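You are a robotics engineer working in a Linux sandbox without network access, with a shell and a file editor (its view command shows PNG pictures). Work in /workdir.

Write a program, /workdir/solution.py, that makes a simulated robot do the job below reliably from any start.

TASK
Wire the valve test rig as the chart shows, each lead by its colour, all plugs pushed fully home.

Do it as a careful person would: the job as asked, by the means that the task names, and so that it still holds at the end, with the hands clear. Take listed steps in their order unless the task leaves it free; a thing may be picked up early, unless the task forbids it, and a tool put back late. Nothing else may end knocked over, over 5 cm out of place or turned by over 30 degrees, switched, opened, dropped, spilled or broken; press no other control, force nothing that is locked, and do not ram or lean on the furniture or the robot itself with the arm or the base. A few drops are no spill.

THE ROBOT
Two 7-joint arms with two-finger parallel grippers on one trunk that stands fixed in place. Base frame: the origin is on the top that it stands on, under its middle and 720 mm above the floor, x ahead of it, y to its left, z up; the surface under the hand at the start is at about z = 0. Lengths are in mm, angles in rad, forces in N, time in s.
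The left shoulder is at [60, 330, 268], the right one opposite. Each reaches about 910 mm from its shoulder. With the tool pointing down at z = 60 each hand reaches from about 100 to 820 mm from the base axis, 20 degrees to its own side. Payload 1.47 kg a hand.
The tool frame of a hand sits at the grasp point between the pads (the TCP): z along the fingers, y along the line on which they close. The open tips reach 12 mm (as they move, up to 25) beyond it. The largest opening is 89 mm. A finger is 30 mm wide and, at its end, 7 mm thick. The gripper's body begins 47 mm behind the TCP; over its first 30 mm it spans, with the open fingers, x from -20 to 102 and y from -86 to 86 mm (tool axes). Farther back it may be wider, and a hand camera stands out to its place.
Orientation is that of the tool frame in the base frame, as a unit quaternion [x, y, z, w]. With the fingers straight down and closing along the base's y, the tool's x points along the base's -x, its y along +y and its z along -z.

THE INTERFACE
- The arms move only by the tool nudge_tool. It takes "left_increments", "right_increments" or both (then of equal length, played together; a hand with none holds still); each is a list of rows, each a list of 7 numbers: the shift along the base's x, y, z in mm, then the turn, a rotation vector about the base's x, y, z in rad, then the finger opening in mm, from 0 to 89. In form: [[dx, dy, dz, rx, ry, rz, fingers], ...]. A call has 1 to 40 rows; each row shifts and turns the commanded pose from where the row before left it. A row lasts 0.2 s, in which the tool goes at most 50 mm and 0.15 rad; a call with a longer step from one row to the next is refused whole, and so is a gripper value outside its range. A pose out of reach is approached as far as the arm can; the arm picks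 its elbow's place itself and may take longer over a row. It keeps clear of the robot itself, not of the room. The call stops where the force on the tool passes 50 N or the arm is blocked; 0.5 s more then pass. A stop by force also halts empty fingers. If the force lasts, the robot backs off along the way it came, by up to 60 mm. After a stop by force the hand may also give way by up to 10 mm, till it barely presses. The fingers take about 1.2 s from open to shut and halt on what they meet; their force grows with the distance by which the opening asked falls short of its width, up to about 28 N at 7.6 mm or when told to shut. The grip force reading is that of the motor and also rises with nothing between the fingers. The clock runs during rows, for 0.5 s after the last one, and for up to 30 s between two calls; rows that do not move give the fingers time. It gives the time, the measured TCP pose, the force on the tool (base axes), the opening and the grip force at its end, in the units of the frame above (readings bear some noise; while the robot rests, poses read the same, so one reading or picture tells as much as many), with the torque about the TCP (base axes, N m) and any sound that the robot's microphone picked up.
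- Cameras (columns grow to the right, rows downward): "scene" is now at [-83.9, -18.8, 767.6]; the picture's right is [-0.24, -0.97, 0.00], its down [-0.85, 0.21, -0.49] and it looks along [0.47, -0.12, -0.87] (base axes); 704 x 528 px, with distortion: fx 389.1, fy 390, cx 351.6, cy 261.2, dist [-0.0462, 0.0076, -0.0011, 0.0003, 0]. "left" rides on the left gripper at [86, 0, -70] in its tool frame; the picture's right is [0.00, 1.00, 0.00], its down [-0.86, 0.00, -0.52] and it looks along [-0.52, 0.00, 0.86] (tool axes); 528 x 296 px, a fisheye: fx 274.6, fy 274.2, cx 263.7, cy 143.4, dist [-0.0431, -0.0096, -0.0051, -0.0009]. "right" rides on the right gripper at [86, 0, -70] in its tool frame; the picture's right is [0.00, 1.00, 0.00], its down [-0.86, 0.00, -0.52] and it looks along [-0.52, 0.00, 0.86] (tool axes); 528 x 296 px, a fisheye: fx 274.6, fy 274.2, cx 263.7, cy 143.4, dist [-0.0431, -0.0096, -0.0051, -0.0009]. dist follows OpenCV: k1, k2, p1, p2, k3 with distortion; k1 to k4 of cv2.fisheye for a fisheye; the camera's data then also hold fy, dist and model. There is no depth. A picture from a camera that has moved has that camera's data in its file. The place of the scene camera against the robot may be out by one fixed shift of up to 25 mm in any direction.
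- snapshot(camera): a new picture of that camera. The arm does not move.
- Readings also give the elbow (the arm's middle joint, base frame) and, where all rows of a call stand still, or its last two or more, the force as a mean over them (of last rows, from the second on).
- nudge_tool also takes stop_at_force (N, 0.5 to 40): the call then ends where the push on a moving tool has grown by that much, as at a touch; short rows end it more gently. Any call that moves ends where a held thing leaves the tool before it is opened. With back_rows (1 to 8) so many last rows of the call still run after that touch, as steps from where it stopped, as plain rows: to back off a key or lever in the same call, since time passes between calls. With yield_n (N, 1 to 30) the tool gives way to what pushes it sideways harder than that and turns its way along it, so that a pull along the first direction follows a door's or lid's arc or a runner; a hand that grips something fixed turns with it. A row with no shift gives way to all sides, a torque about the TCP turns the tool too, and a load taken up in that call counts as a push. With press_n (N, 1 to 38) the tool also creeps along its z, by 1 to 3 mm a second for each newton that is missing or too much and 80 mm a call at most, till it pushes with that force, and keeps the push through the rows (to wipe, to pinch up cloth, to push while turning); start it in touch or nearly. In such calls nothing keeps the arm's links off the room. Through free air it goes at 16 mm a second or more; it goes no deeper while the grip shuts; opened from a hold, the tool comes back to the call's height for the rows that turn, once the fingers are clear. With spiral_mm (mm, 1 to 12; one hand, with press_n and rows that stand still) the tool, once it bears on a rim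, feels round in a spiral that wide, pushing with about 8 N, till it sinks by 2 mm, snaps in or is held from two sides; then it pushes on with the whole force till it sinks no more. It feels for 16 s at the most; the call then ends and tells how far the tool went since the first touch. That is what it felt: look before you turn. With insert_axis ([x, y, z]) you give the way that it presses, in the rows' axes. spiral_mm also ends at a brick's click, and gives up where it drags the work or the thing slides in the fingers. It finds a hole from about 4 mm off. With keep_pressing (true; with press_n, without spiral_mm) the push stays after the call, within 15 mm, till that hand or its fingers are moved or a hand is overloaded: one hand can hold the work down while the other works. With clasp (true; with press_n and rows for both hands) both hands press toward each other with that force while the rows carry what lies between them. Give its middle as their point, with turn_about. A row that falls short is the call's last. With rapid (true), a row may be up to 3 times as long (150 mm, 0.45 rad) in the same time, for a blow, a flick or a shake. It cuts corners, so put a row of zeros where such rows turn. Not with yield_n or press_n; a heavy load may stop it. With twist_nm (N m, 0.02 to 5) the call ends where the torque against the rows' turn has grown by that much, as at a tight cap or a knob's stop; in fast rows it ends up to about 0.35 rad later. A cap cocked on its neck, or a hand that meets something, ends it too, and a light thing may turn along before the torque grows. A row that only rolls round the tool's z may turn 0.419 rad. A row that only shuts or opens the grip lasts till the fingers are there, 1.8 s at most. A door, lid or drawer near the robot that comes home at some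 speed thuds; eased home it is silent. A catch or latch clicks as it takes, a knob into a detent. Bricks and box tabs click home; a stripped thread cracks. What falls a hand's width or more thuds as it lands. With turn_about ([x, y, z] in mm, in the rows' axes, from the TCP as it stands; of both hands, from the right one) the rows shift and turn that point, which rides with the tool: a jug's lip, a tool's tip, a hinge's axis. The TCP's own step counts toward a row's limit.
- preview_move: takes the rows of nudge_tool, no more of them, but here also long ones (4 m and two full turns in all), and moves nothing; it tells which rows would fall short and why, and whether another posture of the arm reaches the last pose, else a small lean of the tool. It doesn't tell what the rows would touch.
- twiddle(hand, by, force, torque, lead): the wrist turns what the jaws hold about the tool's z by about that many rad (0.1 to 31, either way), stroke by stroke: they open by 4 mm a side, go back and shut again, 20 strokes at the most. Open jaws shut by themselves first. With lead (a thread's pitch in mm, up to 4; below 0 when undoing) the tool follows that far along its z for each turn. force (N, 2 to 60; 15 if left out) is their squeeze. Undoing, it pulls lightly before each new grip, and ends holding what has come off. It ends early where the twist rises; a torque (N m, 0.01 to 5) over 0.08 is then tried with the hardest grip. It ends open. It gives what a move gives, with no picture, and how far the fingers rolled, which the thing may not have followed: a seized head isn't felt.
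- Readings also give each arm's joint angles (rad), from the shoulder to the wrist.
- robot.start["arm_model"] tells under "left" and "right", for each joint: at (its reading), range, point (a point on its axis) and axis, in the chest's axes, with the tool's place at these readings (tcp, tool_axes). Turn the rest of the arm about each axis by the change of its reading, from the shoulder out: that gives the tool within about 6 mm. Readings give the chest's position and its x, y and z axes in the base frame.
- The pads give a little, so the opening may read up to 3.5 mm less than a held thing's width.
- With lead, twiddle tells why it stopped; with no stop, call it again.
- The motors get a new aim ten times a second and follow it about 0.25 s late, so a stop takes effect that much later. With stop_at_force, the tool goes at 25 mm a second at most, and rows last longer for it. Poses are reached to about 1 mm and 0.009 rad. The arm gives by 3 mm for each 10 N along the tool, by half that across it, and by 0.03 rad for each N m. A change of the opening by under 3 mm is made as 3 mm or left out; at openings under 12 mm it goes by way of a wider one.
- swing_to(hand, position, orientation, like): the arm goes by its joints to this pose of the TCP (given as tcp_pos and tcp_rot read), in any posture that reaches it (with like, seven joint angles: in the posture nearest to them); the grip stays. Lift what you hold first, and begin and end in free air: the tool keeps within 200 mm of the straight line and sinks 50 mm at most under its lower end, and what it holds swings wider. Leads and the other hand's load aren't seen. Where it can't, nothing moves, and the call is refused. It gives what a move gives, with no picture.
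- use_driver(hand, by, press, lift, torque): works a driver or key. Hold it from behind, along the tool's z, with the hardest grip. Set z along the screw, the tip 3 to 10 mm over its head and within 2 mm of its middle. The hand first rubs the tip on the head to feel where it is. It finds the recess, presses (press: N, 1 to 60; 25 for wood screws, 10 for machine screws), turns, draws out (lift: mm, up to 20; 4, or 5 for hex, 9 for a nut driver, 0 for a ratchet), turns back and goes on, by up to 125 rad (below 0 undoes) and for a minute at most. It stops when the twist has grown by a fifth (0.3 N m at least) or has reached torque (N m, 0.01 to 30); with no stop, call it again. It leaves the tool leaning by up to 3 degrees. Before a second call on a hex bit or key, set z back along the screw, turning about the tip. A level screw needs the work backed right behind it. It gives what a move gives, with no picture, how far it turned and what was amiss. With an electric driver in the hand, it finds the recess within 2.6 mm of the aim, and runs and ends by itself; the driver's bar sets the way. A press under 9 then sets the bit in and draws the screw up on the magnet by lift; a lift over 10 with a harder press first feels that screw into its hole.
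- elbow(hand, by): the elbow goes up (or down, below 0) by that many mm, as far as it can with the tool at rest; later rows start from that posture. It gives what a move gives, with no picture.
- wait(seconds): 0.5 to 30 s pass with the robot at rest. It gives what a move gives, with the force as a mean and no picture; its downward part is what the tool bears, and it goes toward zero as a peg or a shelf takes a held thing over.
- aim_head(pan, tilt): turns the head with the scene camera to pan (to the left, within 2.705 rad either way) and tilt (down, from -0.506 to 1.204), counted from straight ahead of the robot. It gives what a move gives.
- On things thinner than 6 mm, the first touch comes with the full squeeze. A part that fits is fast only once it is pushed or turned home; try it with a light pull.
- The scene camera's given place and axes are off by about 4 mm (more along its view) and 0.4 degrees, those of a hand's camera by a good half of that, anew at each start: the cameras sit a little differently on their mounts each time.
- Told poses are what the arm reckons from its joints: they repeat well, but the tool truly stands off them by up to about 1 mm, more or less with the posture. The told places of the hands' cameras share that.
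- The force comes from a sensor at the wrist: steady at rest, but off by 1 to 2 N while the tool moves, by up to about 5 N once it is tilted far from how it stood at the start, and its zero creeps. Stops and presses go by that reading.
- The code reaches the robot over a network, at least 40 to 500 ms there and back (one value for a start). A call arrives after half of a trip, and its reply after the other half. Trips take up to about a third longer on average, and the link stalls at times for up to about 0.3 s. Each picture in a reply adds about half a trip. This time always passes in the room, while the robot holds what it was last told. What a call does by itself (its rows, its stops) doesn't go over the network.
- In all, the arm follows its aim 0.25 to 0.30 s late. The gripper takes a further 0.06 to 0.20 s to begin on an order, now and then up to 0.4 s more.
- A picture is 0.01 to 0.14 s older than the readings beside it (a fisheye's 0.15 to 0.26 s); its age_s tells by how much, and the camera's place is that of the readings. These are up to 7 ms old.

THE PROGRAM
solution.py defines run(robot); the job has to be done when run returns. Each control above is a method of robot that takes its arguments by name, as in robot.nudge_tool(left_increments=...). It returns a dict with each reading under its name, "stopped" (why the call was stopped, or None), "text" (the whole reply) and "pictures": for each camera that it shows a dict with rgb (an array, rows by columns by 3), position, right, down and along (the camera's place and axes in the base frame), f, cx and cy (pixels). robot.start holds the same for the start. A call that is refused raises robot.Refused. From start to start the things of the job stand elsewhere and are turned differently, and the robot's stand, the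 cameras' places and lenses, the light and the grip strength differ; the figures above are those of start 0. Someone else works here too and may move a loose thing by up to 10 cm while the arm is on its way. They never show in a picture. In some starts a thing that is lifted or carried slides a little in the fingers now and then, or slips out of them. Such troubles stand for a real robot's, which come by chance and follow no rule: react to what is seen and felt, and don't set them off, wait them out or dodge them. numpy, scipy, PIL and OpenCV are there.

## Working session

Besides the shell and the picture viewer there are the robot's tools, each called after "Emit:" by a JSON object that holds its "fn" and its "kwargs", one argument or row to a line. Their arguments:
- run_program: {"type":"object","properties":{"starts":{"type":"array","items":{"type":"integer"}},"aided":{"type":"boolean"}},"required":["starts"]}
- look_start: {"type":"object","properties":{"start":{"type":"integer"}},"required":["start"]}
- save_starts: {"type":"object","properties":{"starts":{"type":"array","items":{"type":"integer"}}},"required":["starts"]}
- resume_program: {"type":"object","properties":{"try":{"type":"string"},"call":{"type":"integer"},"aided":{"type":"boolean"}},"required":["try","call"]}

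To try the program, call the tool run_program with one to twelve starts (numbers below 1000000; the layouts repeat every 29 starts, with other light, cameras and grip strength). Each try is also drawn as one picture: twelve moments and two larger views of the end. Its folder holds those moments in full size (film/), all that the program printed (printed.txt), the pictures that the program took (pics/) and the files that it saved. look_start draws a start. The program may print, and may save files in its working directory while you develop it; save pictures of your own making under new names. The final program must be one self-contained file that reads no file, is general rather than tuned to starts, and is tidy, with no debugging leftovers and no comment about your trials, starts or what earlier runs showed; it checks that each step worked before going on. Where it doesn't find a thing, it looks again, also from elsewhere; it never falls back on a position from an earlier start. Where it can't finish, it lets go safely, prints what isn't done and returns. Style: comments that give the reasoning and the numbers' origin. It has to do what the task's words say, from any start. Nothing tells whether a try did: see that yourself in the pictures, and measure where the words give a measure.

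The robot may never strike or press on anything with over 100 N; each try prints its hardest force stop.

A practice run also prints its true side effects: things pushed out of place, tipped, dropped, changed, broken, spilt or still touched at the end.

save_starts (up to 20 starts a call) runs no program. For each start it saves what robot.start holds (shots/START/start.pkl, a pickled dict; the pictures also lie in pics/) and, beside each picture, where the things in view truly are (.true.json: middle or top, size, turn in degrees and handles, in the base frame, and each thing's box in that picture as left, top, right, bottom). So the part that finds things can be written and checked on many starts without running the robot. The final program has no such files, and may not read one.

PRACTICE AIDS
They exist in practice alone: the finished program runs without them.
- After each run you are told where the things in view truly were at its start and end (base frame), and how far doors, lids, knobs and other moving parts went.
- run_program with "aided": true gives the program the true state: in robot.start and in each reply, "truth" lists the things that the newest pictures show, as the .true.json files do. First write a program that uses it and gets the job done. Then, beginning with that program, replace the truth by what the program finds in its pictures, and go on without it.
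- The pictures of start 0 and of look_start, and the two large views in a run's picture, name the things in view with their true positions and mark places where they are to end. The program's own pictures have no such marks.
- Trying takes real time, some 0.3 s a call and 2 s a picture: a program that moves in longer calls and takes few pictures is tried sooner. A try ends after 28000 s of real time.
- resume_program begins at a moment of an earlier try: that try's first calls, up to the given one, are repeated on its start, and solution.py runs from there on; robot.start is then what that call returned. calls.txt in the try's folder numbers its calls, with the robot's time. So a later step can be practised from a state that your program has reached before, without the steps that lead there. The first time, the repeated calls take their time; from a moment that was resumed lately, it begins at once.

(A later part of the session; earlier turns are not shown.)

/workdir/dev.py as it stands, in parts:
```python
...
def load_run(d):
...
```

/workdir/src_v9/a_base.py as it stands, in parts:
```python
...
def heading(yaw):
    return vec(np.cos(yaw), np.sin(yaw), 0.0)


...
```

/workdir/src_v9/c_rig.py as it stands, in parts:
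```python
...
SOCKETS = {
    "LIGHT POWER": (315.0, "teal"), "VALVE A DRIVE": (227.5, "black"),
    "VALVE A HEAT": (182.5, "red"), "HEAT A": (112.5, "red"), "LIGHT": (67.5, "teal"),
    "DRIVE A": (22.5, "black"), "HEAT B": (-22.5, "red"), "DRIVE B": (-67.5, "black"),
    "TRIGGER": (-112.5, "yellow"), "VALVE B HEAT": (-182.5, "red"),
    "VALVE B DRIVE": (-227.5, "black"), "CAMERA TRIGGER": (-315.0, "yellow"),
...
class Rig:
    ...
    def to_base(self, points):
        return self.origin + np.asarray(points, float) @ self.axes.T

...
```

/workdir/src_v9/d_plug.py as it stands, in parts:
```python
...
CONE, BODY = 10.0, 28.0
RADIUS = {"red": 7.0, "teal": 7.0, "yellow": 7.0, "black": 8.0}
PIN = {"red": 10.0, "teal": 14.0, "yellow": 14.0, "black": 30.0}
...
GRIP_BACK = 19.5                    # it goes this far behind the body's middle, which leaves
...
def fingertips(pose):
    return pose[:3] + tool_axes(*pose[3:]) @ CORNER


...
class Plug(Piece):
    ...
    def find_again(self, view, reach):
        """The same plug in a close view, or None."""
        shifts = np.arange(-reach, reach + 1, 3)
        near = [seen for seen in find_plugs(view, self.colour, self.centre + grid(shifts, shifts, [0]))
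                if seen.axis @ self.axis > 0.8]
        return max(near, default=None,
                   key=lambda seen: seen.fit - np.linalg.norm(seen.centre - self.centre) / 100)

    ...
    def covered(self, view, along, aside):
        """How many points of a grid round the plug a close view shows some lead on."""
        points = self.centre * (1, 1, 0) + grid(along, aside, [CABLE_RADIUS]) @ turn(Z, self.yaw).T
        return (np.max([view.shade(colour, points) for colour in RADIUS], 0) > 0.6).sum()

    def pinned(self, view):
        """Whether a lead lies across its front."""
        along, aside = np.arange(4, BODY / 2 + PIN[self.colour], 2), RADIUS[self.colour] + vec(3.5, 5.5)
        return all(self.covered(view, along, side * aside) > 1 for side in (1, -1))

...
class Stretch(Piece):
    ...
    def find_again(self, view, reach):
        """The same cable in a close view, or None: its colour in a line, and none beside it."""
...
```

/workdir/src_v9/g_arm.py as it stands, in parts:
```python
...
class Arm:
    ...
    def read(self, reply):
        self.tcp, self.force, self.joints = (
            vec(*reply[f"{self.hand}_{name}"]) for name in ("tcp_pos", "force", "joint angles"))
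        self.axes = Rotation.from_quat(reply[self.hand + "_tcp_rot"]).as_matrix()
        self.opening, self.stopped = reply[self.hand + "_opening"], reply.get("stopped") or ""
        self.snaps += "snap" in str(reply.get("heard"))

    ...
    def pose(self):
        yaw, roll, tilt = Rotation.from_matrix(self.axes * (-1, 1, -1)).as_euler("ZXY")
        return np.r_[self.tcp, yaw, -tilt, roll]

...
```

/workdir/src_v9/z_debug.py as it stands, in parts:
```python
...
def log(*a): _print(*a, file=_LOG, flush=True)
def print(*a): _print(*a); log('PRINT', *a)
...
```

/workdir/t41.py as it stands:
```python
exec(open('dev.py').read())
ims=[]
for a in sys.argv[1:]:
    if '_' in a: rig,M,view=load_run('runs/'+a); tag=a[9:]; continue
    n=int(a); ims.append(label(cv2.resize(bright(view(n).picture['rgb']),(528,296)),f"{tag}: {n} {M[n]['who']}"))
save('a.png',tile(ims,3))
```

```bash
cd /workdir && sed -n 292,465p src/h_job.py; cat src/d_plug.py
```

```text
    def handles(self, end, course):
        """The pieces of a lead by which its plug might be moved, how far behind it they are, and
        the cable that would trail."""
        if not end.awkward:
            yield Body(end.plug), 0, course[:0]
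        arc = np.r_[0, np.linalg.norm(np.diff(course, axis=0), axis=1).cumsum()]
        for back in (20, 38, 58, 80, 105, 135, 170, 210):
            # Under a seated mate the course is cut short, where the cable passes its tail.
            if back < arc[-1] - (14 if end.mate.seated and back < 60 else 60):
                front, centre, rear = course[np.searchsorted(arc, back + vec(-14, 0, 14))]
                if self.table.cover(end.colour)[self.table.index(centre)] > 0.3:
                    yield Stretch(end.colour, centre, unit(front - rear)), back, course[arc < back]

    def tows(self, end, margin=16):
        """Ways to pinch a lead, that far from all others, and draw its plug to a free place where
        it can be taken: arm, grip, the piece to pinch, the pose that lays it down, and the lift."""
        plug, mate, table = end.plug, end.mate, self.table
        course = table.course(plug, mate.plug.tail if mate.plug else self.rig.socket(mate.name))
        room = table.room(plug, course)
        hanging = np.zeros(len(room), bool)     # a lead takes up to 150 mm to droop to the mat
        for other in self.ends:
            if other.seated and other is not mate:
                hanging |= (room < 8) & (np.linalg.norm(table.spots - other.plug.tail, axis=1) < 150)
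        shifts = grid(np.arange(-232, 233, 16), np.arange(-232, 233, 16), [0])
        pull = np.linalg.norm(shifts, axis=1)
        ideas = []
        for stretch, back, trailing in self.handles(end, course):
            centre = stretch.centre
            around = room[table.index(centre + np.outer((-14, 0, 14), stretch.axis))].min()
            pinches = around > margin + 6 * (back == 0) and self.pinches(stretch)
            if not pinches:
                continue
            # Leads get wound round each other if one is drawn across another.
            path = table.index(centre + np.linspace(0 * shifts, shifts, 24))
            crossing = (1.5 * pull * (room[path] < 8).mean(0)
                        + 20 * (room[table.index(trailing)] < 10).sum())
            lifts = np.where(hanging[path].any(0), HIGH, LOW)
            stale = sum(ramp(np.linalg.norm(fingertips(old) - centre), 35, 10)
                        for old in end.tried[len(end.tried) - end.setbacks:])
            # A trailing thing swings in behind the pull along a tractrix. If the hand turns by as
            # much, the plug ends there however stiff its cable is. A short trail follows any turn.
            trail = (plug.centre - centre) * (1, 1, 0)
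            askew = wrap(np.arctan2(trail[1], trail[0]) - np.arctan2(-shifts[:, 1], -shifts[:, 0]))
            swung = 2 * np.arctan(np.tan(askew / 2) * np.exp(-pull / np.linalg.norm(trail))) - askew
            for share in (1, 0.5, 0) if back < 60 else (1,):
                goals, turns = centre + shifts, turn(Z, share * swung)
                rests, axes = goals + turns @ trail, turns @ plug.axis
                free = np.min([room[table.index(points)] + spare for points, spare in (
                    (goals, 6), (rests - 14 * axes, 0), (rests, 0),
                    (rests + (BODY / 2 + PIN[end.colour]) * axes, 12))], 0)
                fine = (free > 1.5 * margin) & (pull > 25) & ((abs(askew) < 2.2) | (back < 60))
                fine &= np.minimum(self.rig.gap(rests), column_gap(rests)) > 40
                if mate.seated:
                    fine &= np.linalg.norm(goals - mate.plug.tail, axis=1) < max(
                        CABLE_SPAN - back, np.linalg.norm(centre - mate.plug.tail))
                # In mm of towing: best is a short tow, near the plug, with room at both ends, and
                # not from where the last ones failed.
                cost = (pull + 0.6 * back + 30 * abs(share * swung) + pinches[0][0] + crossing
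                        - 3 * np.minimum(free, 40) - 10 * min(around, 20) + 40 * stale)
                ideas += [(cost[k], stretch, pinches, goals[k], share * swung[k], lifts[k], rests[k],
                           axes[k]) for k in np.flatnonzero(fine)]

        useless = []        # resting places from which the plug could not be plugged in
        for _, stretch, pinches, goal, turned, lift, *rest in sorted(ideas, key=lambda idea: idea[0]):
            rest = Plug(end.colour, *rest)
            if len(useless) > 20:
                return
            if hand_gap(self.rig, rest.grip(0, socket_tilt(end.name))) < 18 or any(
                    np.linalg.norm(rest.centre - other.centre) < 35 and rest.axis @ other.axis > 0.95
                    for other in useless):
                continue
            if not any(self.grips(end, rest)):
                useless.append(rest)
                continue
            for _, arm, grip in pinches:
                # The hand ends along the cable, so that little of the bend springs back.
                yaw = grip[3] + wrap(2 * (stretch.yaw - grip[3])) / 2 + turned
                drop = Stretch(end.colour, goal, heading(yaw)).grip(yaw, grip[4])
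                if hand_gap(self.rig, drop) > 5 and self.way_in(
                        arm, self.hovering(grip) + self.tow_route(grip, drop, lift)):
                    yield arm, grip, stretch, drop, lift

    def tow_route(self, grip, drop, lift):
        """The hand draws away first, and turns where it has more room. From high up it comes down
        on a slope, so that the dangling plug does not stay standing on its pin."""
        halfway = np.r_[(grip[:3] + drop[:3]) / 2, grip[3:]]
        return [*(self.raised(grip, height) for height in sorted({LOW, lift})),
                self.raised(halfway, lift), self.raised(drop, LOW), drop]

    def buries(self, end):
        """About how many loose plugs an end's cable will lie on, once it is seated. It then runs
        from before the socket toward the far part of its old course, within 25 mm or so."""
        if end.plug is None or end.mate.plug is None:
            return 0
        x, y, _ = self.rig.from_base(0.3 * end.plug.centre + 0.7 * end.mate.plug.centre)
        near, far = self.rig.to_base([[-70, end.place, 7], [min(x, -150), y, 7]])
        far = near + 170 * unit(far - near)
        return sum(ramp(segment_distance(other.plug.centre, near, far), 55, 20)
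                   for other in self.ends if other.loose and other not in (end, end.mate))

    def to_do(self):
        """Open ends in the order of work: the controller first, and no cable onto a loose plug.
        Else its sockets are filled from the outside in and the ports from the inside out, so
        that no cable hangs before an empty socket. One that keeps failing waits for the others."""
        return sorted((end for end in self.ends if not end.seated), key=lambda end: (
            len(end.tried) // 8, end.at_port, end.setbacks // 2, round(2 * self.buries(end)),
            abs(end.place) * (1 if end.at_port else -1)))

    def moves(self, thorough):
        """What can be done next, best first: action, end, arm, grip, the action's other arguments."""
        for end, roll in product((end for end in self.ends if end.doubtful), ROLLS):
            self.box_plugs(but=end)
            for arm in sorted(self.arms, key=lambda arm: -arm.side * self.rig.socket(end.name)[1]):
                seat = self.seat_pose(arm, end, roll)
                if self.way_in(arm, self.onto_plug(seat) + [seat]):
                    yield self.press, end, arm, seat
        self.box_plugs()
        ends = [end for end in self.to_do() if end.loose]
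        for end in ends:    # what is stuck by the panel comes out before other leads close it in
            if (self.rig.gap(end.plug.centre) < 80 and (end.mate.seated or not end.at_port)
                    and len(end.tried) < 6 and not any(self.grips(end, end.plug))):
                yield from ((self.tow, end, *way) for way in self.tows(end))
        for end in ends:
            if not end.awkward:
                yield from ((self.connect, end, *way) for way in self.grips(end, end.plug))
            yield from ((self.tow, end, *way) for way in self.tows(end))
        for looped, end in product((False, True), ends):
            yield from ((self.connect, end, *way) for way in self.grips(end, end.plug, looped))
        for end in self.to_do():    # in a tight spot, or out of sight under other leads
            if end.loose or thorough and end.plug is not None:
                yield from ((self.tow, end, *way) for way in self.tows(end, 6))

    def next_move(self, thorough=False):
        """The best move that does not begin with a grip which has failed twice."""
        for move in self.moves(thorough):
            end, grip = move[1], move[3]
            if sum(np.linalg.norm((grip - old)[:3]) < 8 and abs(wrap(grip[3] - old[3])) < 0.3
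                   for old in end.tried) < 2:
                return move
        return None

    # ---- doing

    def touch_down(self, arm, pose):
        """Lowers the fingertips until they touch, and tells how far above the pose that was."""
        arm.go(moved(pose, -4 * Z), step=2, stop_at_force=3)
        return arm.tcp[2] - pose[2]

    def locate(self, arm, piece, grip, view, reach):
        """A piece of a lead and the grip for it, as a close view gives them."""
        piece = piece.find_again(view, reach)
        if piece is None:
            raise Setback("the lead is not where it was seen")
        grip = piece.grip(*grip[3:5])
        gap = hand_gap(self.rig, grip, arm.grip)
        if gap < -1.5:
            raise NoRoom("no room for the fingers")
        return piece, moved(grip, min(gap - 1.5, 0) * self.rig.inward)  # the opening has 3 mm to spare

    def hover(self, arm, piece, grip, then):
        """Goes above a piece, in a posture from which the poses in then can be reached, and looks.
        The survey is good to a few mm; what lies over 27 mm off has moved, or is another thing."""
        arm.set_grip(piece.opening(grip))
        self.approach(arm, self.hovering(grip) + then)
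        arm.free_force = arm.force
        self.close_views.append(arm.look())
        return self.locate(arm, piece, grip, self.close_views[-1], 27)

    def come_near(self, arm, piece, grip, then):
        """A last look, with the piece so near the fingertips that the camera's errors cancel."""
        self.travel(arm, [self.raised(grip, LOW)], [grip] + then)
        piece, grip = self.locate(arm, piece, grip, arm.look(), 9)
        self.close_views = []
        return piece, grip


# ------------------------------------------------------------------------------ the plugs

# A plug is a black cone, a round body and a pin, of these lengths and radii. Its place is the
# middle of the body.
CONE, BODY = 10.0, 28.0
RADIUS = {"red": 7.0, "teal": 7.0, "yellow": 7.0, "black": 8.0}
PIN = {"red": 10.0, "teal": 14.0, "yellow": 14.0, "black": 30.0}
CABLE_RADIUS = 3.0
OPEN, SHUT = 24.0, 0.0      # at OPEN the fingers fit between sockets 45 mm apart
CORNER = vec(15.0, 0.0, 24.9)       # the fingertips' rear corner, lowest when the hand leans
GRIP_BACK = 19.5                    # it goes this far behind the body's middle, which leaves
#                                     4 mm of the body before the fingers


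def grip_pose(point, yaw, tilt, roll=0.0):
    """The hand's pose with the fingertips' lowest corner on the table at a point."""
    return np.r_[point * (1, 1, 0) - tool_axes(yaw, tilt, roll) @ CORNER, yaw, tilt, roll]


def fingertips(pose):
    return pose[:3] + tool_axes(*pose[3:]) @ CORNER


class Piece:
    """A round part of a lead that the fingers can take."""

    def __init__(self, colour, centre, axis, fit=1.0):
        self.colour, self.centre, self.axis, self.fit = colour, centre, axis, fit
        self.yaw = np.arctan2(axis[1], axis[0])


class Plug(Piece):
    @property
    def tail(self):
        """Where the cable begins."""
        return self.centre - (BODY / 2 + CONE) * self.axis

    def grip(self, yaw, tilt):
        """The pose that takes it, with the hand turned as nearly to yaw as may be."""
        return grip_pose(self.centre - GRIP_BACK * self.axis, yaw + wrap(self.yaw - yaw), tilt)

    def opening(self, grip):
        return OPEN

    def fills(self, opening):
        """Whether shut fingers that stand this far apart hold its body, and nothing with it."""
        return abs(opening - 2 * RADIUS[self.colour]) < 1.5

    def find_again(self, view, reach):
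        """The same plug in a close view, or None."""
        shifts = np.arange(-reach, reach + 1, 3)
        near = [seen for seen in find_plugs(view, self.colour, self.centre + grid(shifts, shifts, [0]))
                if seen.axis @ self.axis > 0.8]
        return max(near, default=None,
                   key=lambda seen: seen.fit - np.linalg.norm(seen.centre - self.centre) / 100)

    def stance(self, views):
        """The same plug as close views from several sides give it. If its cable lies over a
        hanging lead, it stands nose down, on its front rim or on its pin, which is 4 mm thick."""
        def placed(x, y, yaw, pitch):
            sine, cosine = np.sin(pitch), np.cos(pitch)
            z = BODY / 2 * abs(sine) + np.maximum(RADIUS[self.colour] * cosine,
                                                  PIN[self.colour] * sine + 2 * cosine)
            return np.stack([x, y, z], -1), np.stack([np.cos(yaw) * cosine, np.sin(yaw) * cosine,
                                                      -sine], -1)

        def fit(edge):
            return lambda places: np.mean([plug_fit(view, self.colour, *placed(*places.T), edge)
                                           for view in views], 0)

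        shifts = np.arange(-18, 19, 3)
        places = np.r_[self.centre[:2], self.yaw, 0] + grid(
            shifts, shifts, np.arange(-0.75, 0.8, 0.25), np.arange(0, 1, 0.15))
        best, score = climb(fit(1.2), places[fit(2.6)(places).argmax()], (1.2, 1.2, 0.1, 0.06))
        return Plug(self.colour, *placed(*best), score)

    def covered(self, view, along, aside):
        """How many points of a grid round the plug a close view shows some lead on."""
        points = self.centre * (1, 1, 0) + grid(along, aside, [CABLE_RADIUS]) @ turn(Z, self.yaw).T
        return (np.max([view.shade(colour, points) for colour in RADIUS], 0) > 0.6).sum()

    def pinned(self, view):
        """Whether a lead lies across its front."""
        along, aside = np.arange(4, BODY / 2 + PIN[self.colour], 2), RADIUS[self.colour] + vec(3.5, 5.5)
        return all(self.covered(view, along, side * aside) > 1 for side in (1, -1))

    def landings(self, view):
        """Where the fingers have room to come down, as the distance ahead of the grip and their
        opening: open beside the plug, or nearly shut beyond its pin. The points tested lie
        under the fingertips, which are 7 mm thick."""
        beside = np.arange(RADIUS[self.colour] + 3.5, 18, 2)
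        places = [(ahead, OPEN, beside) for ahead in (0, 12, 24, 36)]
        places.append((GRIP_BACK + BODY / 2 + PIN[self.colour] + 5, 4.0, np.arange(1, 10, 2)))
        return [(ahead, opening) for ahead, opening, aside in places[:1 if self.pinned(view) else None]
                if self.covered(view, ahead + np.arange(-19, 4, 2), np.r_[-aside, aside]) <= 4]


class Stretch(Piece):
    """As much of a cable as the fingers are wide."""

    def grip(self, yaw, tilt):
        """The pose that takes it. An upright hand has its fingertips' whole edge at the cable, and
        must turn along it. A leaning hand pinches with their corners, and may stand askew."""
        if tilt < 0.3:
            yaw += wrap(2 * (self.yaw - yaw)) / 2
        return grip_pose(self.centre - 1.6 / np.tan(tilt) * heading(yaw), yaw, tilt)

    def opening(self, grip):
        """5 mm of play on each side, and more for a cable that runs askew between the fingers."""
        return 17 + 12 * abs(np.sin(grip[3] - self.yaw))

    def fills(self, opening):
        return 1.5 < opening < 12       # the pads give round something so thin; two may come along

    def find_again(self, view, reach):
        """The same cable in a close view, or None: its colour in a line, and none beside it."""
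        def placed(aside, twist):
            across = np.cross(Z, self.axis)
            return self.centre + np.multiply.outer(aside, across), turn(Z, twist) @ self.axis

        def fit(places):
            centre, axis = placed(*places.T)
            line = centre[:, None] + np.arange(-12, 13, 4)[:, None] * axis[:, None]
            shade = [view.shade(self.colour, line + aside * np.cross(Z, axis)[:, None]).mean(1)
                     for aside in (-5.5, -1.8, 1.8, 5.5)]
            return np.dot([-0.4, 0.5, 0.5, -0.4], shade) - abs(places[:, 0]) / 150

        places = grid(np.arange(-reach, reach + 1), np.arange(-0.5, 0.51, 0.1))
        best, score = climb(fit, places[fit(places).argmax()], (0.4, 0.04), 2)
        return Stretch(self.colour, *placed(*best)) if score > 0.35 else None


class Body(Stretch):
    """A plug's body, pinched like a cable in order to move it. The fingers turn it straight."""

    def __init__(self, plug):
        super().__init__(plug.colour, plug.centre - 6 * plug.axis, plug.axis)
        self.plug = plug

    def opening(self, grip):
        return 22 + 28 * abs(np.sin(grip[3] - self.yaw))

    def fills(self, opening):
        return 11 < opening < 22

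    def find_again(self, view, reach):
        plug = self.plug.find_again(view, reach)
        return plug and Body(plug)


def plug_fit(view, colour, centre, axis, edge):
    """How well plugs with these rows of middles and axes fit a view: about 1 where the colour
    fills the body's outline to edge mm from its rim and ends there, with the cable behind."""
    r, half = RADIUS[colour], BODY / 2
    sight = unit(centre - view.position)
    across = np.cross(axis, sight)
    sine = np.maximum(np.linalg.norm(across, axis=-1, keepdims=True), 0.3)
    across, slant = across / sine, (axis * sight).sum(-1, keepdims=True) / sine

    def shade(along, aside, paint=colour):
        """Mean of a paint over points along the axis, on a line that runs aside of it."""
        along = np.broadcast_to(along, (len(centre), np.shape(along)[-1]))
        return view.shade(paint, (centre + aside * across)[:, None]
                          + along[..., None] * axis[:, None]).mean(1)

    def bulge(aside):
        """Seen at a slant, the body's upper side lies this much farther along the axis."""
        return slant * np.sqrt(r * r - aside * aside)

    span, shoulder_line = np.linspace(-1, 1, 5) * (half - edge / sine), r - 1.3
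    inside = np.array([shade(span + bulge(t), t) for t in (edge - r, 0, r - edge)])
    beside = np.mean([shade([-11, -4, 4, 11], t) for t in (-r - edge, r + edge)], 0)
    beyond = np.mean([shade(vec(-1, 1) * (half + abs(bulge(t)) + edge / sine), t)
                      for t in (-shoulder_line, shoulder_line)], 0)
    fit = (inside.mean(0) + inside.min(0)) / 2 - 0.8 * beside - 0.4 * beyond
    rear, front = (way * (half + np.maximum(way * bulge(0), 0)) for way in (-1, 1))
    cone = np.mean([shade(rear - vec(3, 6), t, "black") - shade(front + vec(3, 6), t, "black")
                    for t in (-2.5, 0, 2.5)], 0)
    cable = shade(-vec(28, 32, 36), 0, colour + " cable")
    pin = half + PIN[colour] * vec(0.35, 0.6, 0.85)
    pin = shade(pin, 0, "metal") - shade(-pin, 0, "metal")
    return 0.7 * fit + 0.1 * (cone + cable + pin)


def find_plugs(view, colour, spots):
    """The plugs of a colour that lie on the table at any of these spots, 3 mm apart. A plug in
    plain view fits with 0.7 or more, and one with a cable across it with about 0.5."""
    def fit(edge):
        def score(places):
            x, y, yaw = places.T
            return plug_fit(view, colour, np.c_[x, y, 0 * x + RADIUS[colour]],
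                            np.c_[np.cos(yaw), np.sin(yaw), 0 * x], edge)
        return score

    spots = spots * (1, 1, 0) + RADIUS[colour] * Z
    spots = spots[view.shade(colour, spots) > 0.5]
    yaws = np.arange(24) * np.pi / 12
    places = np.c_[np.repeat(spots[:, :2], len(yaws), 0), np.tile(yaws, len(spots))]
    scores = fit(2.6)(places) if len(places) else np.zeros(0)
    found = []
    while len(scores) and scores.max() > 0.3:
        place = places[scores.argmax()]
        scores[np.linalg.norm(places[:, :2] - place[:2], axis=1) < 13] = 0
        edge = np.clip(1.3 * view.pixel_size(np.r_[place[:2], 0]), 1.0, 2.6)
        (x, y, yaw), score = max((climb(fit(edge), place + flip * Z, (1.2, 1.2, 0.1))
                                  for flip in (0, np.pi)), key=lambda result: result[1])
        found.append(Plug(colour, vec(x, y, RADIUS[colour]), heading(yaw), score))
    # A plug has some mat round it, and two fits to the same patch of the picture are one plug.
    kept = []
    for plug in sorted(found, key=lambda plug: -plug.fit):
        sight = unit(plug.centre - view.position)
        ring = plug.centre + 24 * turn(Z, yaws) @ X
        on_mat = view.shade("mat", ring).sum() > 0.15 * view.shows(ring).sum()
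        if plug.fit > 0.42 and on_mat and not any(
                segment_distance(*[np.cross(point - other.centre, sight) for point in
                                   (plug.centre, other.tail, other.centre + 20 * other.axis)]) < 11
                for other in kept):
            kept.append(plug)
    return kept
```

```bash
cd /workdir && python3 t41.py 051_start224 909 912 933 936 1006 1009 1057 1060 1081 1084 1224 1227; grep -E 'touch_down' runs/051_start224/log.txt | awk '$1>900 && $1<1250' | cut -c1-150
```

```text
915 t1207 touch_down<<genexpr> l nudge stop [ -0.2   0.1 -22.3] -> [284.2 216.   39.5] [ 46.3   0.  -14.3] F [0.4 0.9 0.2] M [-13   0   0] op 24.3 g 0
916 t1208 touch_down<<genexpr> l nudge stop [ -1.    0.9 -15.7] -> [283.7 215.9  39.1] [ 46.3   0.  -14.3] F [0.3 0.9 0.3] M [-15   0  -1] op 24.3 g 0
939 t1235 touch_down<<genexpr> l nudge stop [  0.2  -0.1 -22.5] -> [265.3 233.7  39.4] [ 59.5   0.1 -10. ] F [-0.1  0.8  0.1] M [-12  -5   0] op 24.3 
940 t1236 touch_down<<genexpr> l nudge stop [ -0.2  -0.3 -16.3] -> [265.4 233.4  38.9] [59.5  0.1 -9.8] F [-0.4  0.8  0.7] M [-11  -3  -1] op 24.3 g 0
963 t1264 touch_down<<genexpr> l nudge stop [  0.1   0.1 -22.5] -> [284.5 215.8  37.5] [ 45.3   0.1 -14. ] F [0.  0.6 0.2] M [-9 -3 -1] op 24.3 g 0.0 
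964 t1266 touch_down<<genexpr> l nudge stop [ -0.7   0.3 -13.7] -> [283.2 215.4  30.7] [ 44.8  -0.4 -14. ] F [0.4 0.8 1.7] M [-11  -1  -1] op 24.3 g 0
986 t1293 touch_down<<genexpr> l nudge stop [  0.6  -0.2 -21.7] -> [257.7 224.5  38.7] [60.9 -0.  -9.8] F [-0.8  0.6  0.6] M [-12  -5  -1] op 24.3 g 0
987 t1294 touch_down<<genexpr> l nudge stop [ -0.5   0.1 -15.6] -> [257.9 224.7  38.8] [60.9 -0.  -9.8] F [-0.1  1.1  0.8] M [-13  -3   0] op 24.3 g 0
1011 t1329 touch_down<<genexpr> l nudge stop [ -0.4   0.3 -22.1] -> [249.6 180.5  29.6] [-134.3    0.1   -5.6] F [-0.3  1.1  1.9] M [-10  -4   1] op 1
1012 t1330 touch_down<<genexpr> l nudge stop [-0.3  0.3 -7.3] -> [249.6 180.5  29.6] [-134.3    0.1   -5.6] F [-0.3  0.9  1.8] M [-7  0  1] op 17.5 g 
1037 t1366 touch_down<<genexpr> l nudge stop [  0.1   0.4 -21.5] -> [250.3 180.5  29.5] [-132.3    0.    -5.6] F [-0.4  1.   1.2] M [-6 -3  1] op 17.5
1038 t1368 touch_down<<genexpr> l nudge stop [-0.7  0.1 -7.2] -> [250.3 180.5  29.3] [-132.6   -0.    -5.8] F [0.2 1.2 2.4] M [-9 -1  0] op 17.5 g 0.2
1062 t1403 touch_down<<genexpr> r nudge stop [  0.2   0.7 -21.4] -> [237.9 192.9  29. ] [-108.4    0.    -5.8] F [ 0.4 -0.8  1.5] M [ 4 10  0] op 16.7
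1063 t1404 touch_down<<genexpr> r nudge stop [ 0.2 -0.1 -6.7] -> [237.9 192.9  29. ] [-108.4    0.1   -5.7] F [ 0.6 -0.5  1.2] M [ 1 11  0] op 16.7 g 
1086 t1438 touch_down<<genexpr> r nudge stop [ -0.6   0.5 -22.1] -> [234.2 176.9  30.9] [-106.2    0.1   -6. ] F [ 0.8 -1.   1.8] M [ 8 15 -1] op 16.7
1087 t1440 touch_down<<genexpr> r nudge stop [-0.7 -0.  -8.6] -> [234.2 176.9  30.9] [-106.2    0.1   -6. ] F [ 0.6 -0.7  1.8] M [ 3 12  0] op 16.7 g 
1110 t1474 touch_down<<genexpr> r nudge stop [ -0.2   0.6 -21.1] -> [238.3 192.9  29. ] [-107.6   -0.3   -5.9] F [ 1.4 -0.8  2.1] M [ 3 15 -1] op 16.7
1111 t1475 touch_down<<genexpr> r nudge stop [-0.4 -0.4 -6.7] -> [238.  193.   28.9] [-107.6    0.3   -5.8] F [ 0.9 -0.5  1.8] M [ 3 14 -1] op 16.7 g 
1133 t1508 touch_down<<genexpr> r nudge stop [  0.2  -0.2 -21.9] -> [233.8 177.5  30.3] [-105.     0.1   -5.7] F [ 0.9 -0.7  1.9] M [ 4 16 -1] op 16.7
1134 t1510 touch_down<<genexpr> r nudge stop [-0.2 -0.2 -8. ] -> [233.8 177.5  30.3] [-105.     0.1   -5.7] F [ 0.9 -0.7  2. ] M [ 4 19 -1] op 16.7 g 
1156 t1540 touch_down<<genexpr> l nudge stop [  0.1   0.3 -21.7] -> [232.5 170.5  28.8] [71.2  0.1 -5.8] F [-0.2  0.8  1.6] M [-9 -5  1] op 17.1 g 0.0
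1157 t1541 touch_down<<genexpr> l nudge stop [-0.2 -0.4 -6.5] -> [232.5 170.2  28.8] [71.2  0.1 -5.8] F [0.5 1.9 1.1] M [-8 -4  2] op 17.1 g 0.1 gap 1
1180 t1574 touch_down<<genexpr> l nudge stop [  0.2   0.9 -21.9] -> [244.9 173.6  30.3] [-124.4    0.2   -5.4] F [-0.2  1.   1.8] M [-6 -4  2] op 17.5
1181 t1575 touch_down<<genexpr> l nudge stop [-0.4 -0.1 -8. ] -> [245.1 173.6  30.3] [-124.4    0.2   -5.4] F [-0.2  0.8  1.8] M [-5 -5  1] op 17.1 g 
1205 t1611 touch_down<<genexpr> l nudge stop [ -0.5   0.4 -21.8] -> [244.6 173.   30.2] [-124.2    0.1   -5.6] F [0.  1.1 1.7] M [-10  -5   1] op 17.1
1206 t1612 touch_down<<genexpr> l nudge stop [-0.3  0.6 -7.9] -> [244.7 173.   30.2] [-124.2    0.1   -5.6] F [-0.1  1.   2. ] M [-9 -1  0] op 17.5 g 
1229 t1644 touch_down<<genexpr> l nudge stop [  0.    0.6 -22.2] -> [240.5 167.7  28.7] [63.7  0.1 -5.7] F [-0.9  0.6  1.4] M [-8 -8  1] op 17.5 g 0.0
1234 t1652 touch_down<tow l nudge stop [  0.3  -0.1 -23. ] -> [266.8 158.6  28.4] [60.2 -0.1 -5.8] F [-0.4  0.9  0.5] M [-13  -8   0] op 3.4 g 27.7 ga
```

View /workdir/v/a.png

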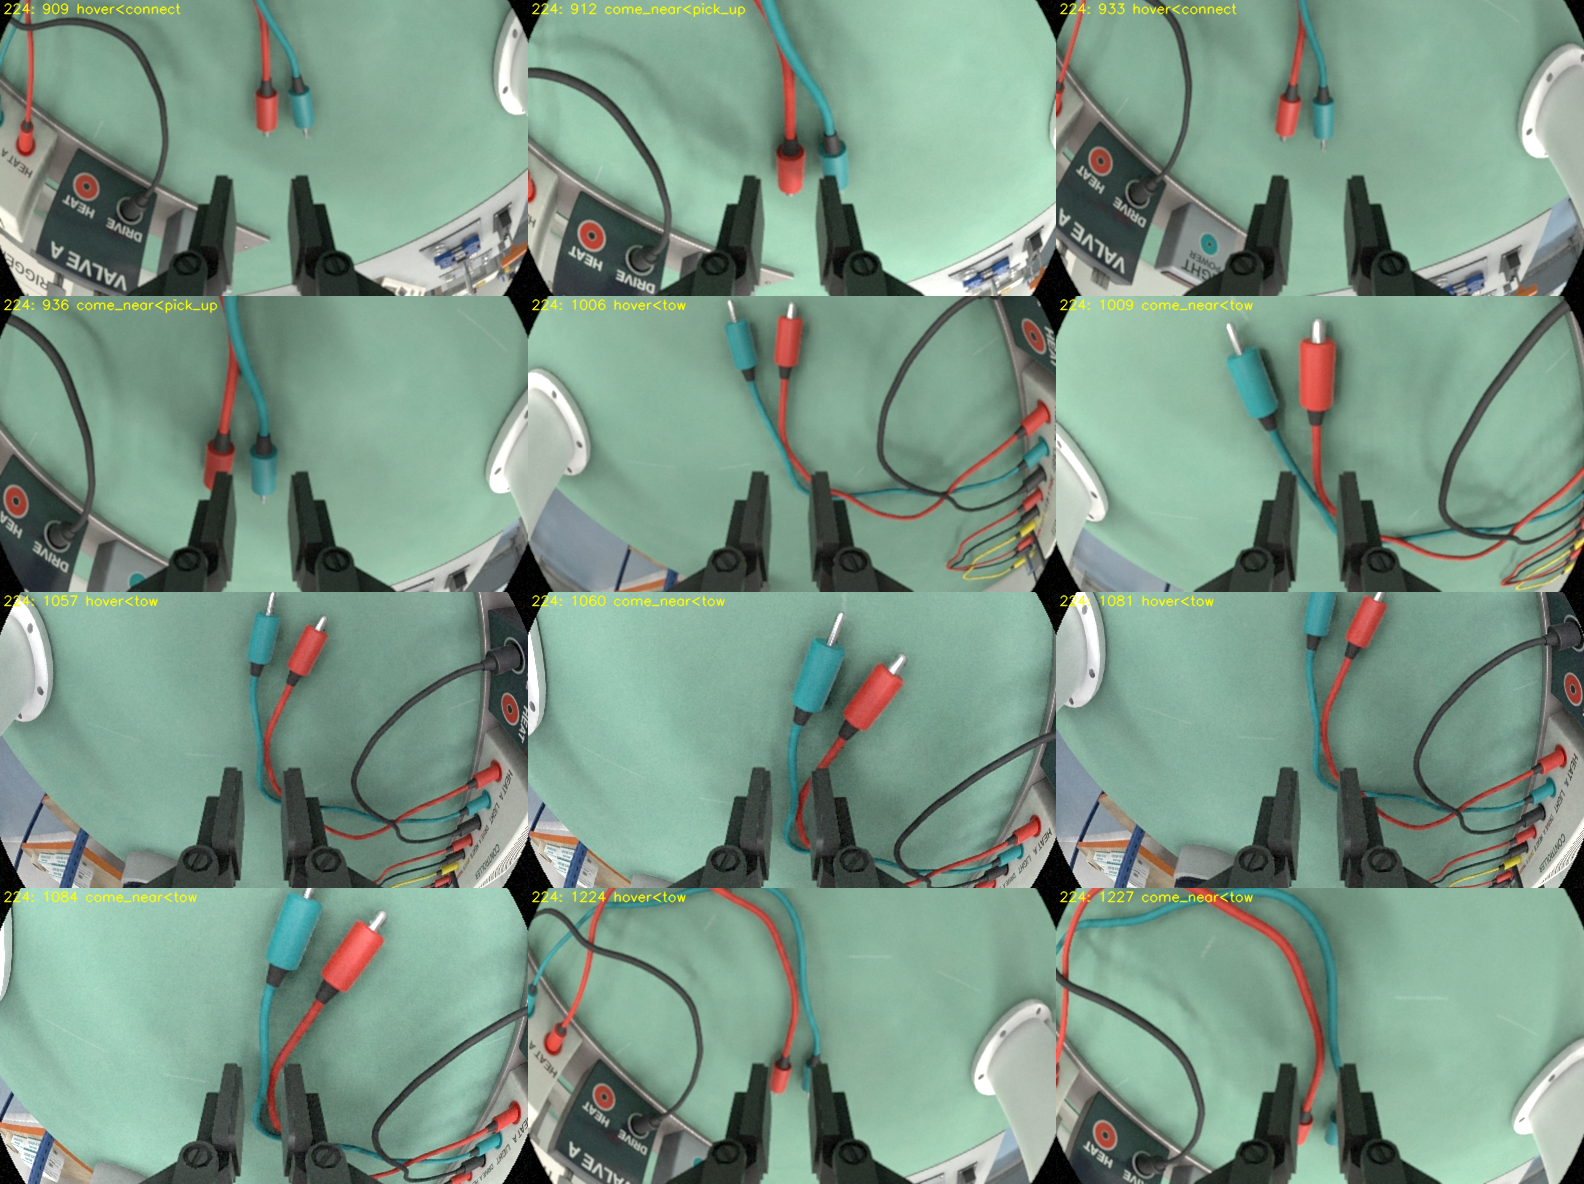

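```bash
cd /workdir && cat > t105.py <<'E'
import re,glob,collections,numpy as np
rows=[]
for d in sorted(glob.glob('runs/043_*')+glob.glob('runs/05[01]_*')+glob.glob('runs/033_*')):
    L=open(d+'/log.txt').read().split('\n')
    for i,l in enumerate(L):
        if not l.startswith('DO'): continue
        blk=[]
        for m in L[i+1:]:
            if m.startswith('SURVEY'): break
            blk.append(m)
        kind=l.split()[2]; res=[m.split(': ')[-1] for m in blk if m.startswith('PRINT')]
        comb=[m for m in blk if ' comb<' in m and 'nudge stop' in m]
        ahead=0
        if comb:
            v=np.array(re.search(r'\[([^\]]*)\]',comb[0])[1].split(),float); ahead=12*round(np.hypot(*v[:2])/12)
        td=[m for m in blk if 'touch_down<<genexpr' in m]
        h=None
        if td:
            v=np.array(re.search(r'\[([^\]]*)\]',td[-1])[1].split(),float)
            z0=float(re.findall(r'\[([^\]]*)\]',l)[2].split()[2]); h=float(re.search(r'-> \[([^\]]*)\]',td[-1])[1].split()[2])-z0
        rows.append((d[5:],l.split()[1],kind,ahead,res[0] if res else 'ok',h))
C=collections.Counter((r[2],r[3],r[4]) for r in rows)
for k in sorted(C): print(k,C[k])
print([ (r[0],r[1],r[2],r[3],round(r[5],1)) for r in rows if 'get down' in r[4] and r[2]=='connect'])
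print([ (r[0],r[1],round(r[5],1)) for r in rows if 'get down' in r[4] and r[2]=='tow'])
print([ (r[0],r[1],r[3],r[4]) for r in rows if r[2]=='connect' and ('cleanly' in r[4] or 'no room' in r[4])])
print(sorted(collections.Counter(r[0] for r in rows).values()))
E
python3 t105.py
```

```text
('connect', 0, 'a finger came down on something') 6
('connect', 0, 'no room for the fingers') 19
('connect', 0, 'no way on for the right arm') 1
('connect', 0, 'ok') 549
('connect', 0, 'the fingers did not get down to the mat') 9
('connect', 0, 'the force on the tool passed its limit at 50 N (the readings are from after the stop); the commanded pose is now the measured one') 1
('connect', 0, 'the lead is not where it was seen') 15
('connect', 0, 'the lead snagged') 2
('connect', 0, 'the plug did not go into its socket') 8
('connect', 12, 'ok') 5
('connect', 12, 'the fingers did not get down to the mat') 5
('connect', 12, 'the lead is not where it was seen') 1
('connect', 12, 'the lead snagged') 1
('connect', 24, 'a finger came down on something') 4
('connect', 24, 'ok') 6
('connect', 24, 'the fingers did not get down to the mat') 2
('connect', 36, 'no way on for the right arm') 1
('connect', 36, 'ok') 6
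('connect', 36, 'the fingers did not take hold cleanly') 1
('connect', 48, 'ok') 5
('connect', 48, 'the fingers did not get down to the mat') 1
('connect', 48, 'the plug did not go into its socket') 1
('connect', 60, 'the lead snagged') 1
('connect', 72, 'ok') 2
('press', 0, 'CAMERA TRIGGER') 1
('press', 0, 'LIGHT, LIGHT POWER, TRIGGER, CAMERA TRIGGER') 1
('press', 0, 'ok') 46
('tow', 0, 'a finger came down on something') 17
('tow', 0, 'no room for the fingers') 6
('tow', 0, 'no way on for the left arm') 2
('tow', 0, 'ok') 187
('tow', 0, 'the fingers did not get down to the mat') 10
('tow', 0, 'the lead did not come up') 1
('tow', 0, 'the lead is not where it was seen') 8
('tow', 0, 'the lead snagged') 13
('tow', 0, 'the left arm was held up') 9
[('050_start213', '551', 'connect', 0, 4.0), ('050_start214', '365', 'connect', 0, 6.1), ('050_start215', '481', 'connect', 0, 23.7), ('050_start216', '309', 'connect', 0, 9.4), ('050_start216', '743', 'connect', 0, 2.5), ('050_start219', '356', 'connect', 0, 12.1), ('050_start222', '377', 'connect', 0, 4.6), ('050_start225', '471', 'connect', 24, 18.1), ('050_start225', '682', 'connect', 12, 3.5), ('051_start217', '615', 'connect', 24, 4.0), ('051_start224', '498', 'connect', 48, 3.3), ('051_start224', '845', 'connect', 0, 2.8), ('051_start224', '902', 'connect', 12, 11.3), ('051_start224', '927', 'connect', 12, 11.8), ('051_start224', '951', 'connect', 12, 2.9), ('051_start224', '975', 'connect', 0, 11.7), ('051_start226', '561', 'connect', 12, 4.3)]
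[('050_start219', '582', 20.4), ('051_start224', '998', 3.3), ('051_start224', '1024', 3.0), ('051_start224', '1050', 2.7), ('051_start224', '1074', 4.6), ('051_start224', '1098', 2.6), ('051_start224', '1122', 4.0), ('051_start224', '1145', 2.5), ('051_start224', '1168', 4.0), ('051_start224', '1193', 3.9)]
[('033_start150', '535', 0, 'no room for the fingers'), ('033_start152', '185', 0, 'no room for the fingers'), ('033_start161', '362', 0, 'no room for the fingers'), ('033_start167', '369', 0, 'no room for the fingers'), ('033_start167', '776', 0, 'no room for the fingers'), ('033_start167', '1359', 0, 'no room for the fingers'), ('043_start167', '70', 0, 'no room for the fingers'), ('043_start167', '551', 0, 'no room for the fingers'), ('043_start181', '829', 0, 'no room for the fingers'), ('043_start183', '1002', 0, 'no room for the fingers'), ('050_start208', '606', 0, 'no room for the fingers'), ('050_start210', '289', 0, 'no room for the fingers'), ('050_start214', '581', 0, 'no room for the fingers'), ('050_start216', '113', 0, 'no room for the fingers'), ('050_start225', '623', 0, 'no room for the fingers'), ('051_start211', '692', 0, 'no room for the fingers'), ('051_start217', '451', 0, 'no room for the fingers'), ('051_start218', '93', 0, 'no room for the fingers'), ('051_start224', '451', 0, 'no room for the fingers'), ('051_start224', '662', 36, 'the fingers did not take hold cleanly')]
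[14, 14, 14, 14, 14, 14, 14, 14, 15, 15, 15, 15, 16, 16, 16, 16, 16, 16, 16, 16, 17, 17, 17, 17, 17, 18, 18, 19, 19, 19, 19, 19, 19, 19, 20, 21, 21, 21, 22, 22, 23, 25, 27, 36, 36, 37, 38, 50]
```

```bash
cd /workdir && cat > t106.py <<'E'
exec(open('dev.py').read())
import re, multiprocessing as mp
def variants(p,view):
    R=RADIUS[p.colour]; out={}
    def cov(ahead,aside): return p.covered(view,ahead+np.arange(-19,4,2),aside)
    for tag,top in (('old',18),('wide',20)):
        b=np.arange(R+3.5,top,2); out[tag]=[cov(a,np.r_[-b,b]) for a in (0,12,24,36)]
    o=[]
    for s in (1,-1):
        d=11-R; near=np.arange(R+3.5,19.6-d,2); far=np.arange(R+3.5+d,19.6+d,2); o.append(cov(0,s*np.r_[-near,far]))
    out['side']=o
    a=np.arange(1,10,2); out['pin']=cov(GRIP_BACK+BODY/2+PIN[p.colour]+5,np.r_[-a,a]); out['pinned']=p.pinned(view)
    return out
def pairs(d):
    rig,M,view=load_run(d); out=[]; L=open(d+'/log.txt').read().split('\n')
    for i,l in enumerate(L):
        if l.startswith('DO') and ' connect ' in l:
            name=re.search(r'(?:left|right) (.*) socket',l)[1]; g=np.array(re.findall(r'\[([^\]]*)\]',l)[2].split(),float)
            blk=[]
            for m in L[i+1:]:
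                if m.startswith('SURVEY'): break
                blk.append(m)
            hv=[int(m.split()[0]) for m in blk if 'hover<connect snap' in m]
            res=[m.split(': ')[-1] for m in blk if m.startswith('PRINT')]
            if not hv: continue
            col=SOCKETS[name][1]; pose=np.r_[rig.to_base(g[:3]),np.radians(g[3:])]; ax=heading(pose[3])
            p0=Plug(col,fingertips(pose)+GRIP_BACK*ax+RADIUS[col]*Z,ax); v=view(hv[0]); p1=p0.find_again(v,27)
            if p1: out.append(dict(d=d[5:],hv=hv[0],col=col,res=res[0] if res else 'ok',comb=any(' comb<' in m for m in blk),**variants(p1,v)))
    return out
if __name__=='__main__':
    ds=sorted(glob.glob('runs/043_*')+glob.glob('runs/05[01]_*')+glob.glob('runs/033_*'))
    with mp.Pool(4) as P: R=sum(P.map(pairs,ds),[])
    pickle.dump(R,open('land.pkl','wb')); print(len(R))
    for r in R:
        if r['wide'][0]>2 or 'down' in r['res']: print(r['d'],r['hv'],r['col'],'comb' if r['comb'] else '    ',[int(x) for x in r['old']],[int(x) for x in r['wide']],[int(x) for x in r['side']],r['pin'],'PINNED' if r['pinned'] else '',r['res'][:40])
E
time python3 t106.py
```

```text
651
033_start150 416 red comb [13, 21, 29, 20] [13, 21, 30, 27] [13, 0] 0  ok
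033_start150 477 black comb [38, 26, 6, 0] [46, 38, 12, 0] [30, 42] 0  ok
033_start150 543 black      [28, 21, 15, 12] [28, 21, 15, 12] [12, 28] 31  no room for the fingers
033_start152 191 black      [26, 27, 25, 25] [26, 27, 25, 25] [13, 26] 7  no room for the fingers
033_start161 368 teal      [5, 15, 22, 16] [8, 19, 25, 20] [3, 14] 0 PINNED no room for the fingers
033_start161 528 red comb [13, 0, 0, 0] [19, 0, 0, 0] [32, 8] 0  ok
033_start164 198 black comb [28, 0, 0, 0] [34, 0, 0, 0] [24, 27] 0  ok
033_start164 505 teal      [0, 0, 4, 17] [0, 0, 7, 21] [0, 0] 36  a finger came down on something
033_start167 286 teal      [1, 7, 18, 28] [10, 19, 29, 33] [0, 31] 40  the lead snagged
033_start167 375 red      [29, 26, 17, 15] [29, 26, 17, 15] [29, 9] 12  no room for the fingers
033_start167 394 red comb [30, 6, 0, 0] [39, 9, 0, 0] [21, 42] 0  a finger came down on something
033_start167 454 red comb [38, 14, 0, 0] [48, 18, 0, 0] [28, 46] 0  ok
033_start167 782 teal      [23, 34, 31, 23] [33, 38, 31, 23] [34, 11] 12  no room for the fingers
033_start167 927 black      [8, 0, 0, 0] [11, 0, 0, 0] [5, 15] 0  the lead is not where it was seen
033_start167 968 teal comb [7, 0, 0, 0] [7, 0, 0, 0] [0, 7] 39  the lead snagged
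033_start167 1365 black      [22, 20, 12, 10] [26, 20, 12, 10] [17, 24] 38  no room for the fingers
033_start173 162 teal comb [24, 24, 25, 25] [24, 24, 25, 27] [0, 24] 0  ok
033_start173 326 black      [0, 0, 0, 0] [3, 0, 0, 0] [0, 14] 0  ok
033_start173 426 red comb [24, 5, 0, 0] [34, 10, 0, 0] [15, 51] 0  ok
043_start154 1116 yellow comb [16, 23, 13, 0] [20, 26, 16, 0] [21, 11] 0  ok
043_start167 77 red      [14, 38, 41, 20] [18, 48, 53, 29] [9, 16] 0  no room for the fingers
043_start167 349 red comb [43, 20, 1, 0] [55, 27, 2, 0] [31, 58] 0  a finger came down on something
043_start167 409 red comb [47, 28, 5, 0] [59, 37, 8, 0] [35, 54] 0  ok
043_start167 557 teal      [14, 0, 0, 0] [17, 0, 0, 0] [11, 16] 0  no room for the fingers
043_start178 155 black      [1, 12, 11, 0] [5, 17, 12, 0] [0, 22] 0  a finger came down on something
043_start179 348 red      [2, 0, 0, 0] [3, 0, 0, 0] [1, 7] 0  ok
043_start179 448 red comb [12, 19, 27, 17] [12, 19, 28, 24] [12, 0] 0  ok
043_start179 509 black comb [42, 21, 3, 0] [54, 31, 7, 0] [30, 54] 0  a finger came down on something
043_start179 535 black comb [29, 18, 8, 2] [29, 18, 8, 2] [8, 29] 50  ok
043_start179 601 teal comb [43, 24, 4, 0] [53, 35, 9, 0] [49, 32] 0  ok
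043_start181 76 red      [0, 4, 27, 46] [0, 5, 34, 53] [0, 0] 41  a finger came down on something
043_start181 186 black comb [20, 28, 27, 27] [20, 28, 27, 27] [5, 20] 1  ok
043_start181 835 red      [16, 30, 17, 13] [20, 36, 23, 18] [12, 20] 22  no room for the fingers
043_start183 710 black      [0, 0, 0, 0] [0, 0, 0, 0] [0, 0] 0  a finger came down on something
043_start183 1011 red      [29, 27, 18, 6] [29, 27, 18, 6] [25, 13] 33  no room for the fingers
043_start183 1128 black      [0, 0, 0, 0] [0, 0, 0, 0] [0, 0] 0  a finger came down on something
043_start183 1157 red      [30, 28, 21, 12] [30, 28, 21, 12] [26, 14] 33  the lead snagged
043_start183 1202 red      [0, 5, 12, 19] [4, 15, 24, 31] [0, 28] 0  a finger came down on something
043_start183 1231 red comb [18, 29, 36, 36] [28, 33, 36, 36] [6, 29] 0  the lead snagged
043_start183 1278 red      [4, 0, 0, 0] [6, 0, 0, 0] [2, 12] 0  ok
043_start196 480 red comb [39, 15, 0, 0] [51, 22, 1, 0] [28, 55] 0  a finger came down on something
043_start196 541 red comb [47, 33, 10, 0] [58, 45, 16, 0] [35, 52] 0  ok
050_start207 155 black      [0, 10, 10, 0] [3, 14, 11, 0] [0, 19] 0  ok
050_start208 454 red comb [12, 17, 27, 25] [12, 17, 27, 30] [12, 0] 0  ok
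050_start208 514 black comb [42, 20, 2, 0] [54, 29, 5, 0] [30, 54] 0  ok
050_start208 614 black      [29, 23, 19, 7] [29, 23, 19, 7] [21, 23] 35  no room for the fingers
050_start210 301 black      [26, 29, 27, 26] [26, 29, 27, 26] [7, 26] 3  no room for the fingers
050_start213 560 red      [1, 0, 0, 0] [5, 0, 0, 0] [17, 0] 0  the fingers did not get down to the mat
050_start214 212 black comb [15, 25, 26, 24] [22, 26, 26, 27] [5, 27] 0  ok
050_start214 371 black      [0, 0, 1, 16] [0, 0, 3, 20] [0, 0] 5  the fingers did not get down to the mat
050_start214 591 red      [20, 24, 31, 43] [25, 25, 32, 50] [25, 8] 23  no room for the fingers
050_start215 134 black comb [13, 0, 0, 0] [17, 0, 0, 0] [10, 18] 0  ok
050_start215 491 red      [0, 0, 0, 0] [0, 0, 0, 0] [0, 0] 0  the fingers did not get down to the mat
050_start216 120 red      [13, 28, 36, 29] [13, 28, 36, 29] [13, 0] 23  no room for the fingers
050_start216 315 yellow      [1, 19, 42, 34] [3, 27, 54, 40] [0, 6] 30  the fingers did not get down to the mat
050_start216 749 black      [0, 0, 0, 0] [0, 0, 0, 0] [7, 0] 0  the fingers did not get down to the mat
050_start219 362 teal      [0, 12, 16, 18] [0, 15, 19, 21] [0, 1] 0  the fingers did not get down to the mat
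050_start219 531 red comb [16, 0, 0, 0] [24, 2, 0, 0] [39, 10] 0  ok
050_start222 183 black comb [23, 0, 0, 0] [27, 0, 0, 0] [19, 23] 0  ok
050_start222 388 teal      [0, 0, 13, 17] [0, 0, 17, 21] [0, 0] 30  the fingers did not get down to the mat
050_start225 481 red comb [36, 12, 0, 0] [48, 18, 0, 0] [26, 55] 0  the fingers did not get down to the mat
050_start225 633 black      [26, 43, 34, 11] [31, 54, 46, 18] [23, 21] 0  no room for the fingers
050_start225 688 black comb [12, 1, 0, 0] [15, 2, 0, 0] [15, 9] 0  the fingers did not get down to the mat
051_start211 699 teal      [6, 12, 12, 9] [6, 12, 12, 9] [0, 6] 45  no room for the fingers
051_start217 45 red comb [9, 19, 10, 0] [14, 24, 10, 0] [5, 25] 29  no way on for the right arm
051_start217 78 red comb [23, 28, 26, 16] [28, 28, 27, 21] [17, 24] 0  ok
051_start217 336 red comb [13, 22, 10, 0] [13, 25, 16, 3] [4, 11] 0  ok
051_start217 461 red      [15, 26, 26, 27] [15, 26, 26, 30] [13, 5] 8  no room for the fingers
051_start217 621 red comb [21, 7, 0, 0] [25, 13, 2, 0] [15, 18] 0  the fingers did not get down to the mat
051_start218 99 red      [23, 27, 33, 30] [30, 28, 33, 30] [11, 30] 23  no room for the fingers
051_start218 263 red comb [19, 11, 5, 0] [21, 14, 7, 0] [11, 16] 0  the plug did not go into its socket
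051_start224 270 teal comb [25, 0, 0, 0] [31, 0, 0, 0] [23, 24] 0  the lead is not where it was seen
051_start224 297 teal comb [31, 0, 0, 0] [38, 0, 0, 0] [28, 32] 0  ok
051_start224 457 red      [29, 33, 35, 27] [30, 40, 47, 39] [15, 25] 0  no room for the fingers
051_start224 505 red comb [18, 32, 44, 44] [18, 36, 54, 56] [1, 18] 0  the fingers did not get down to the mat
051_start224 670 black comb [36, 46, 23, 0] [46, 58, 29, 0] [24, 57] 0  the fingers did not take hold cleanly
051_start224 851 teal      [0, 0, 0, 0] [0, 0, 0, 0] [0, 9] 0  the fingers did not get down to the mat
051_start224 909 red comb [12, 4, 0, 0] [23, 14, 4, 0] [46, 3] 0  the fingers did not get down to the mat
051_start224 933 teal comb [14, 6, 0, 0] [26, 15, 3, 0] [3, 49] 0  the fingers did not get down to the mat
051_start224 957 red comb [6, 1, 0, 0] [17, 6, 0, 0] [41, 0] 0  the fingers did not get down to the mat
051_start224 981 teal      [0, 0, 0, 0] [5, 1, 0, 0] [0, 27] 0  the fingers did not get down to the mat
051_start226 246 black comb [8, 0, 0, 0] [12, 0, 0, 0] [4, 16] 0  ok
051_start226 570 red comb [7, 1, 0, 0] [19, 13, 6, 0] [27, 0] 0  the fingers did not get down to the mat
051_start232 544 black      [0, 0, 0, 0] [12, 7, 1, 0] [0, 35] 0  ok
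051_start233 328 black      [4, 0, 0, 0] [9, 0, 0, 0] [1, 14] 0  ok
real	0m23.465s
user	0m41.958s
sys	0m2.124s
```

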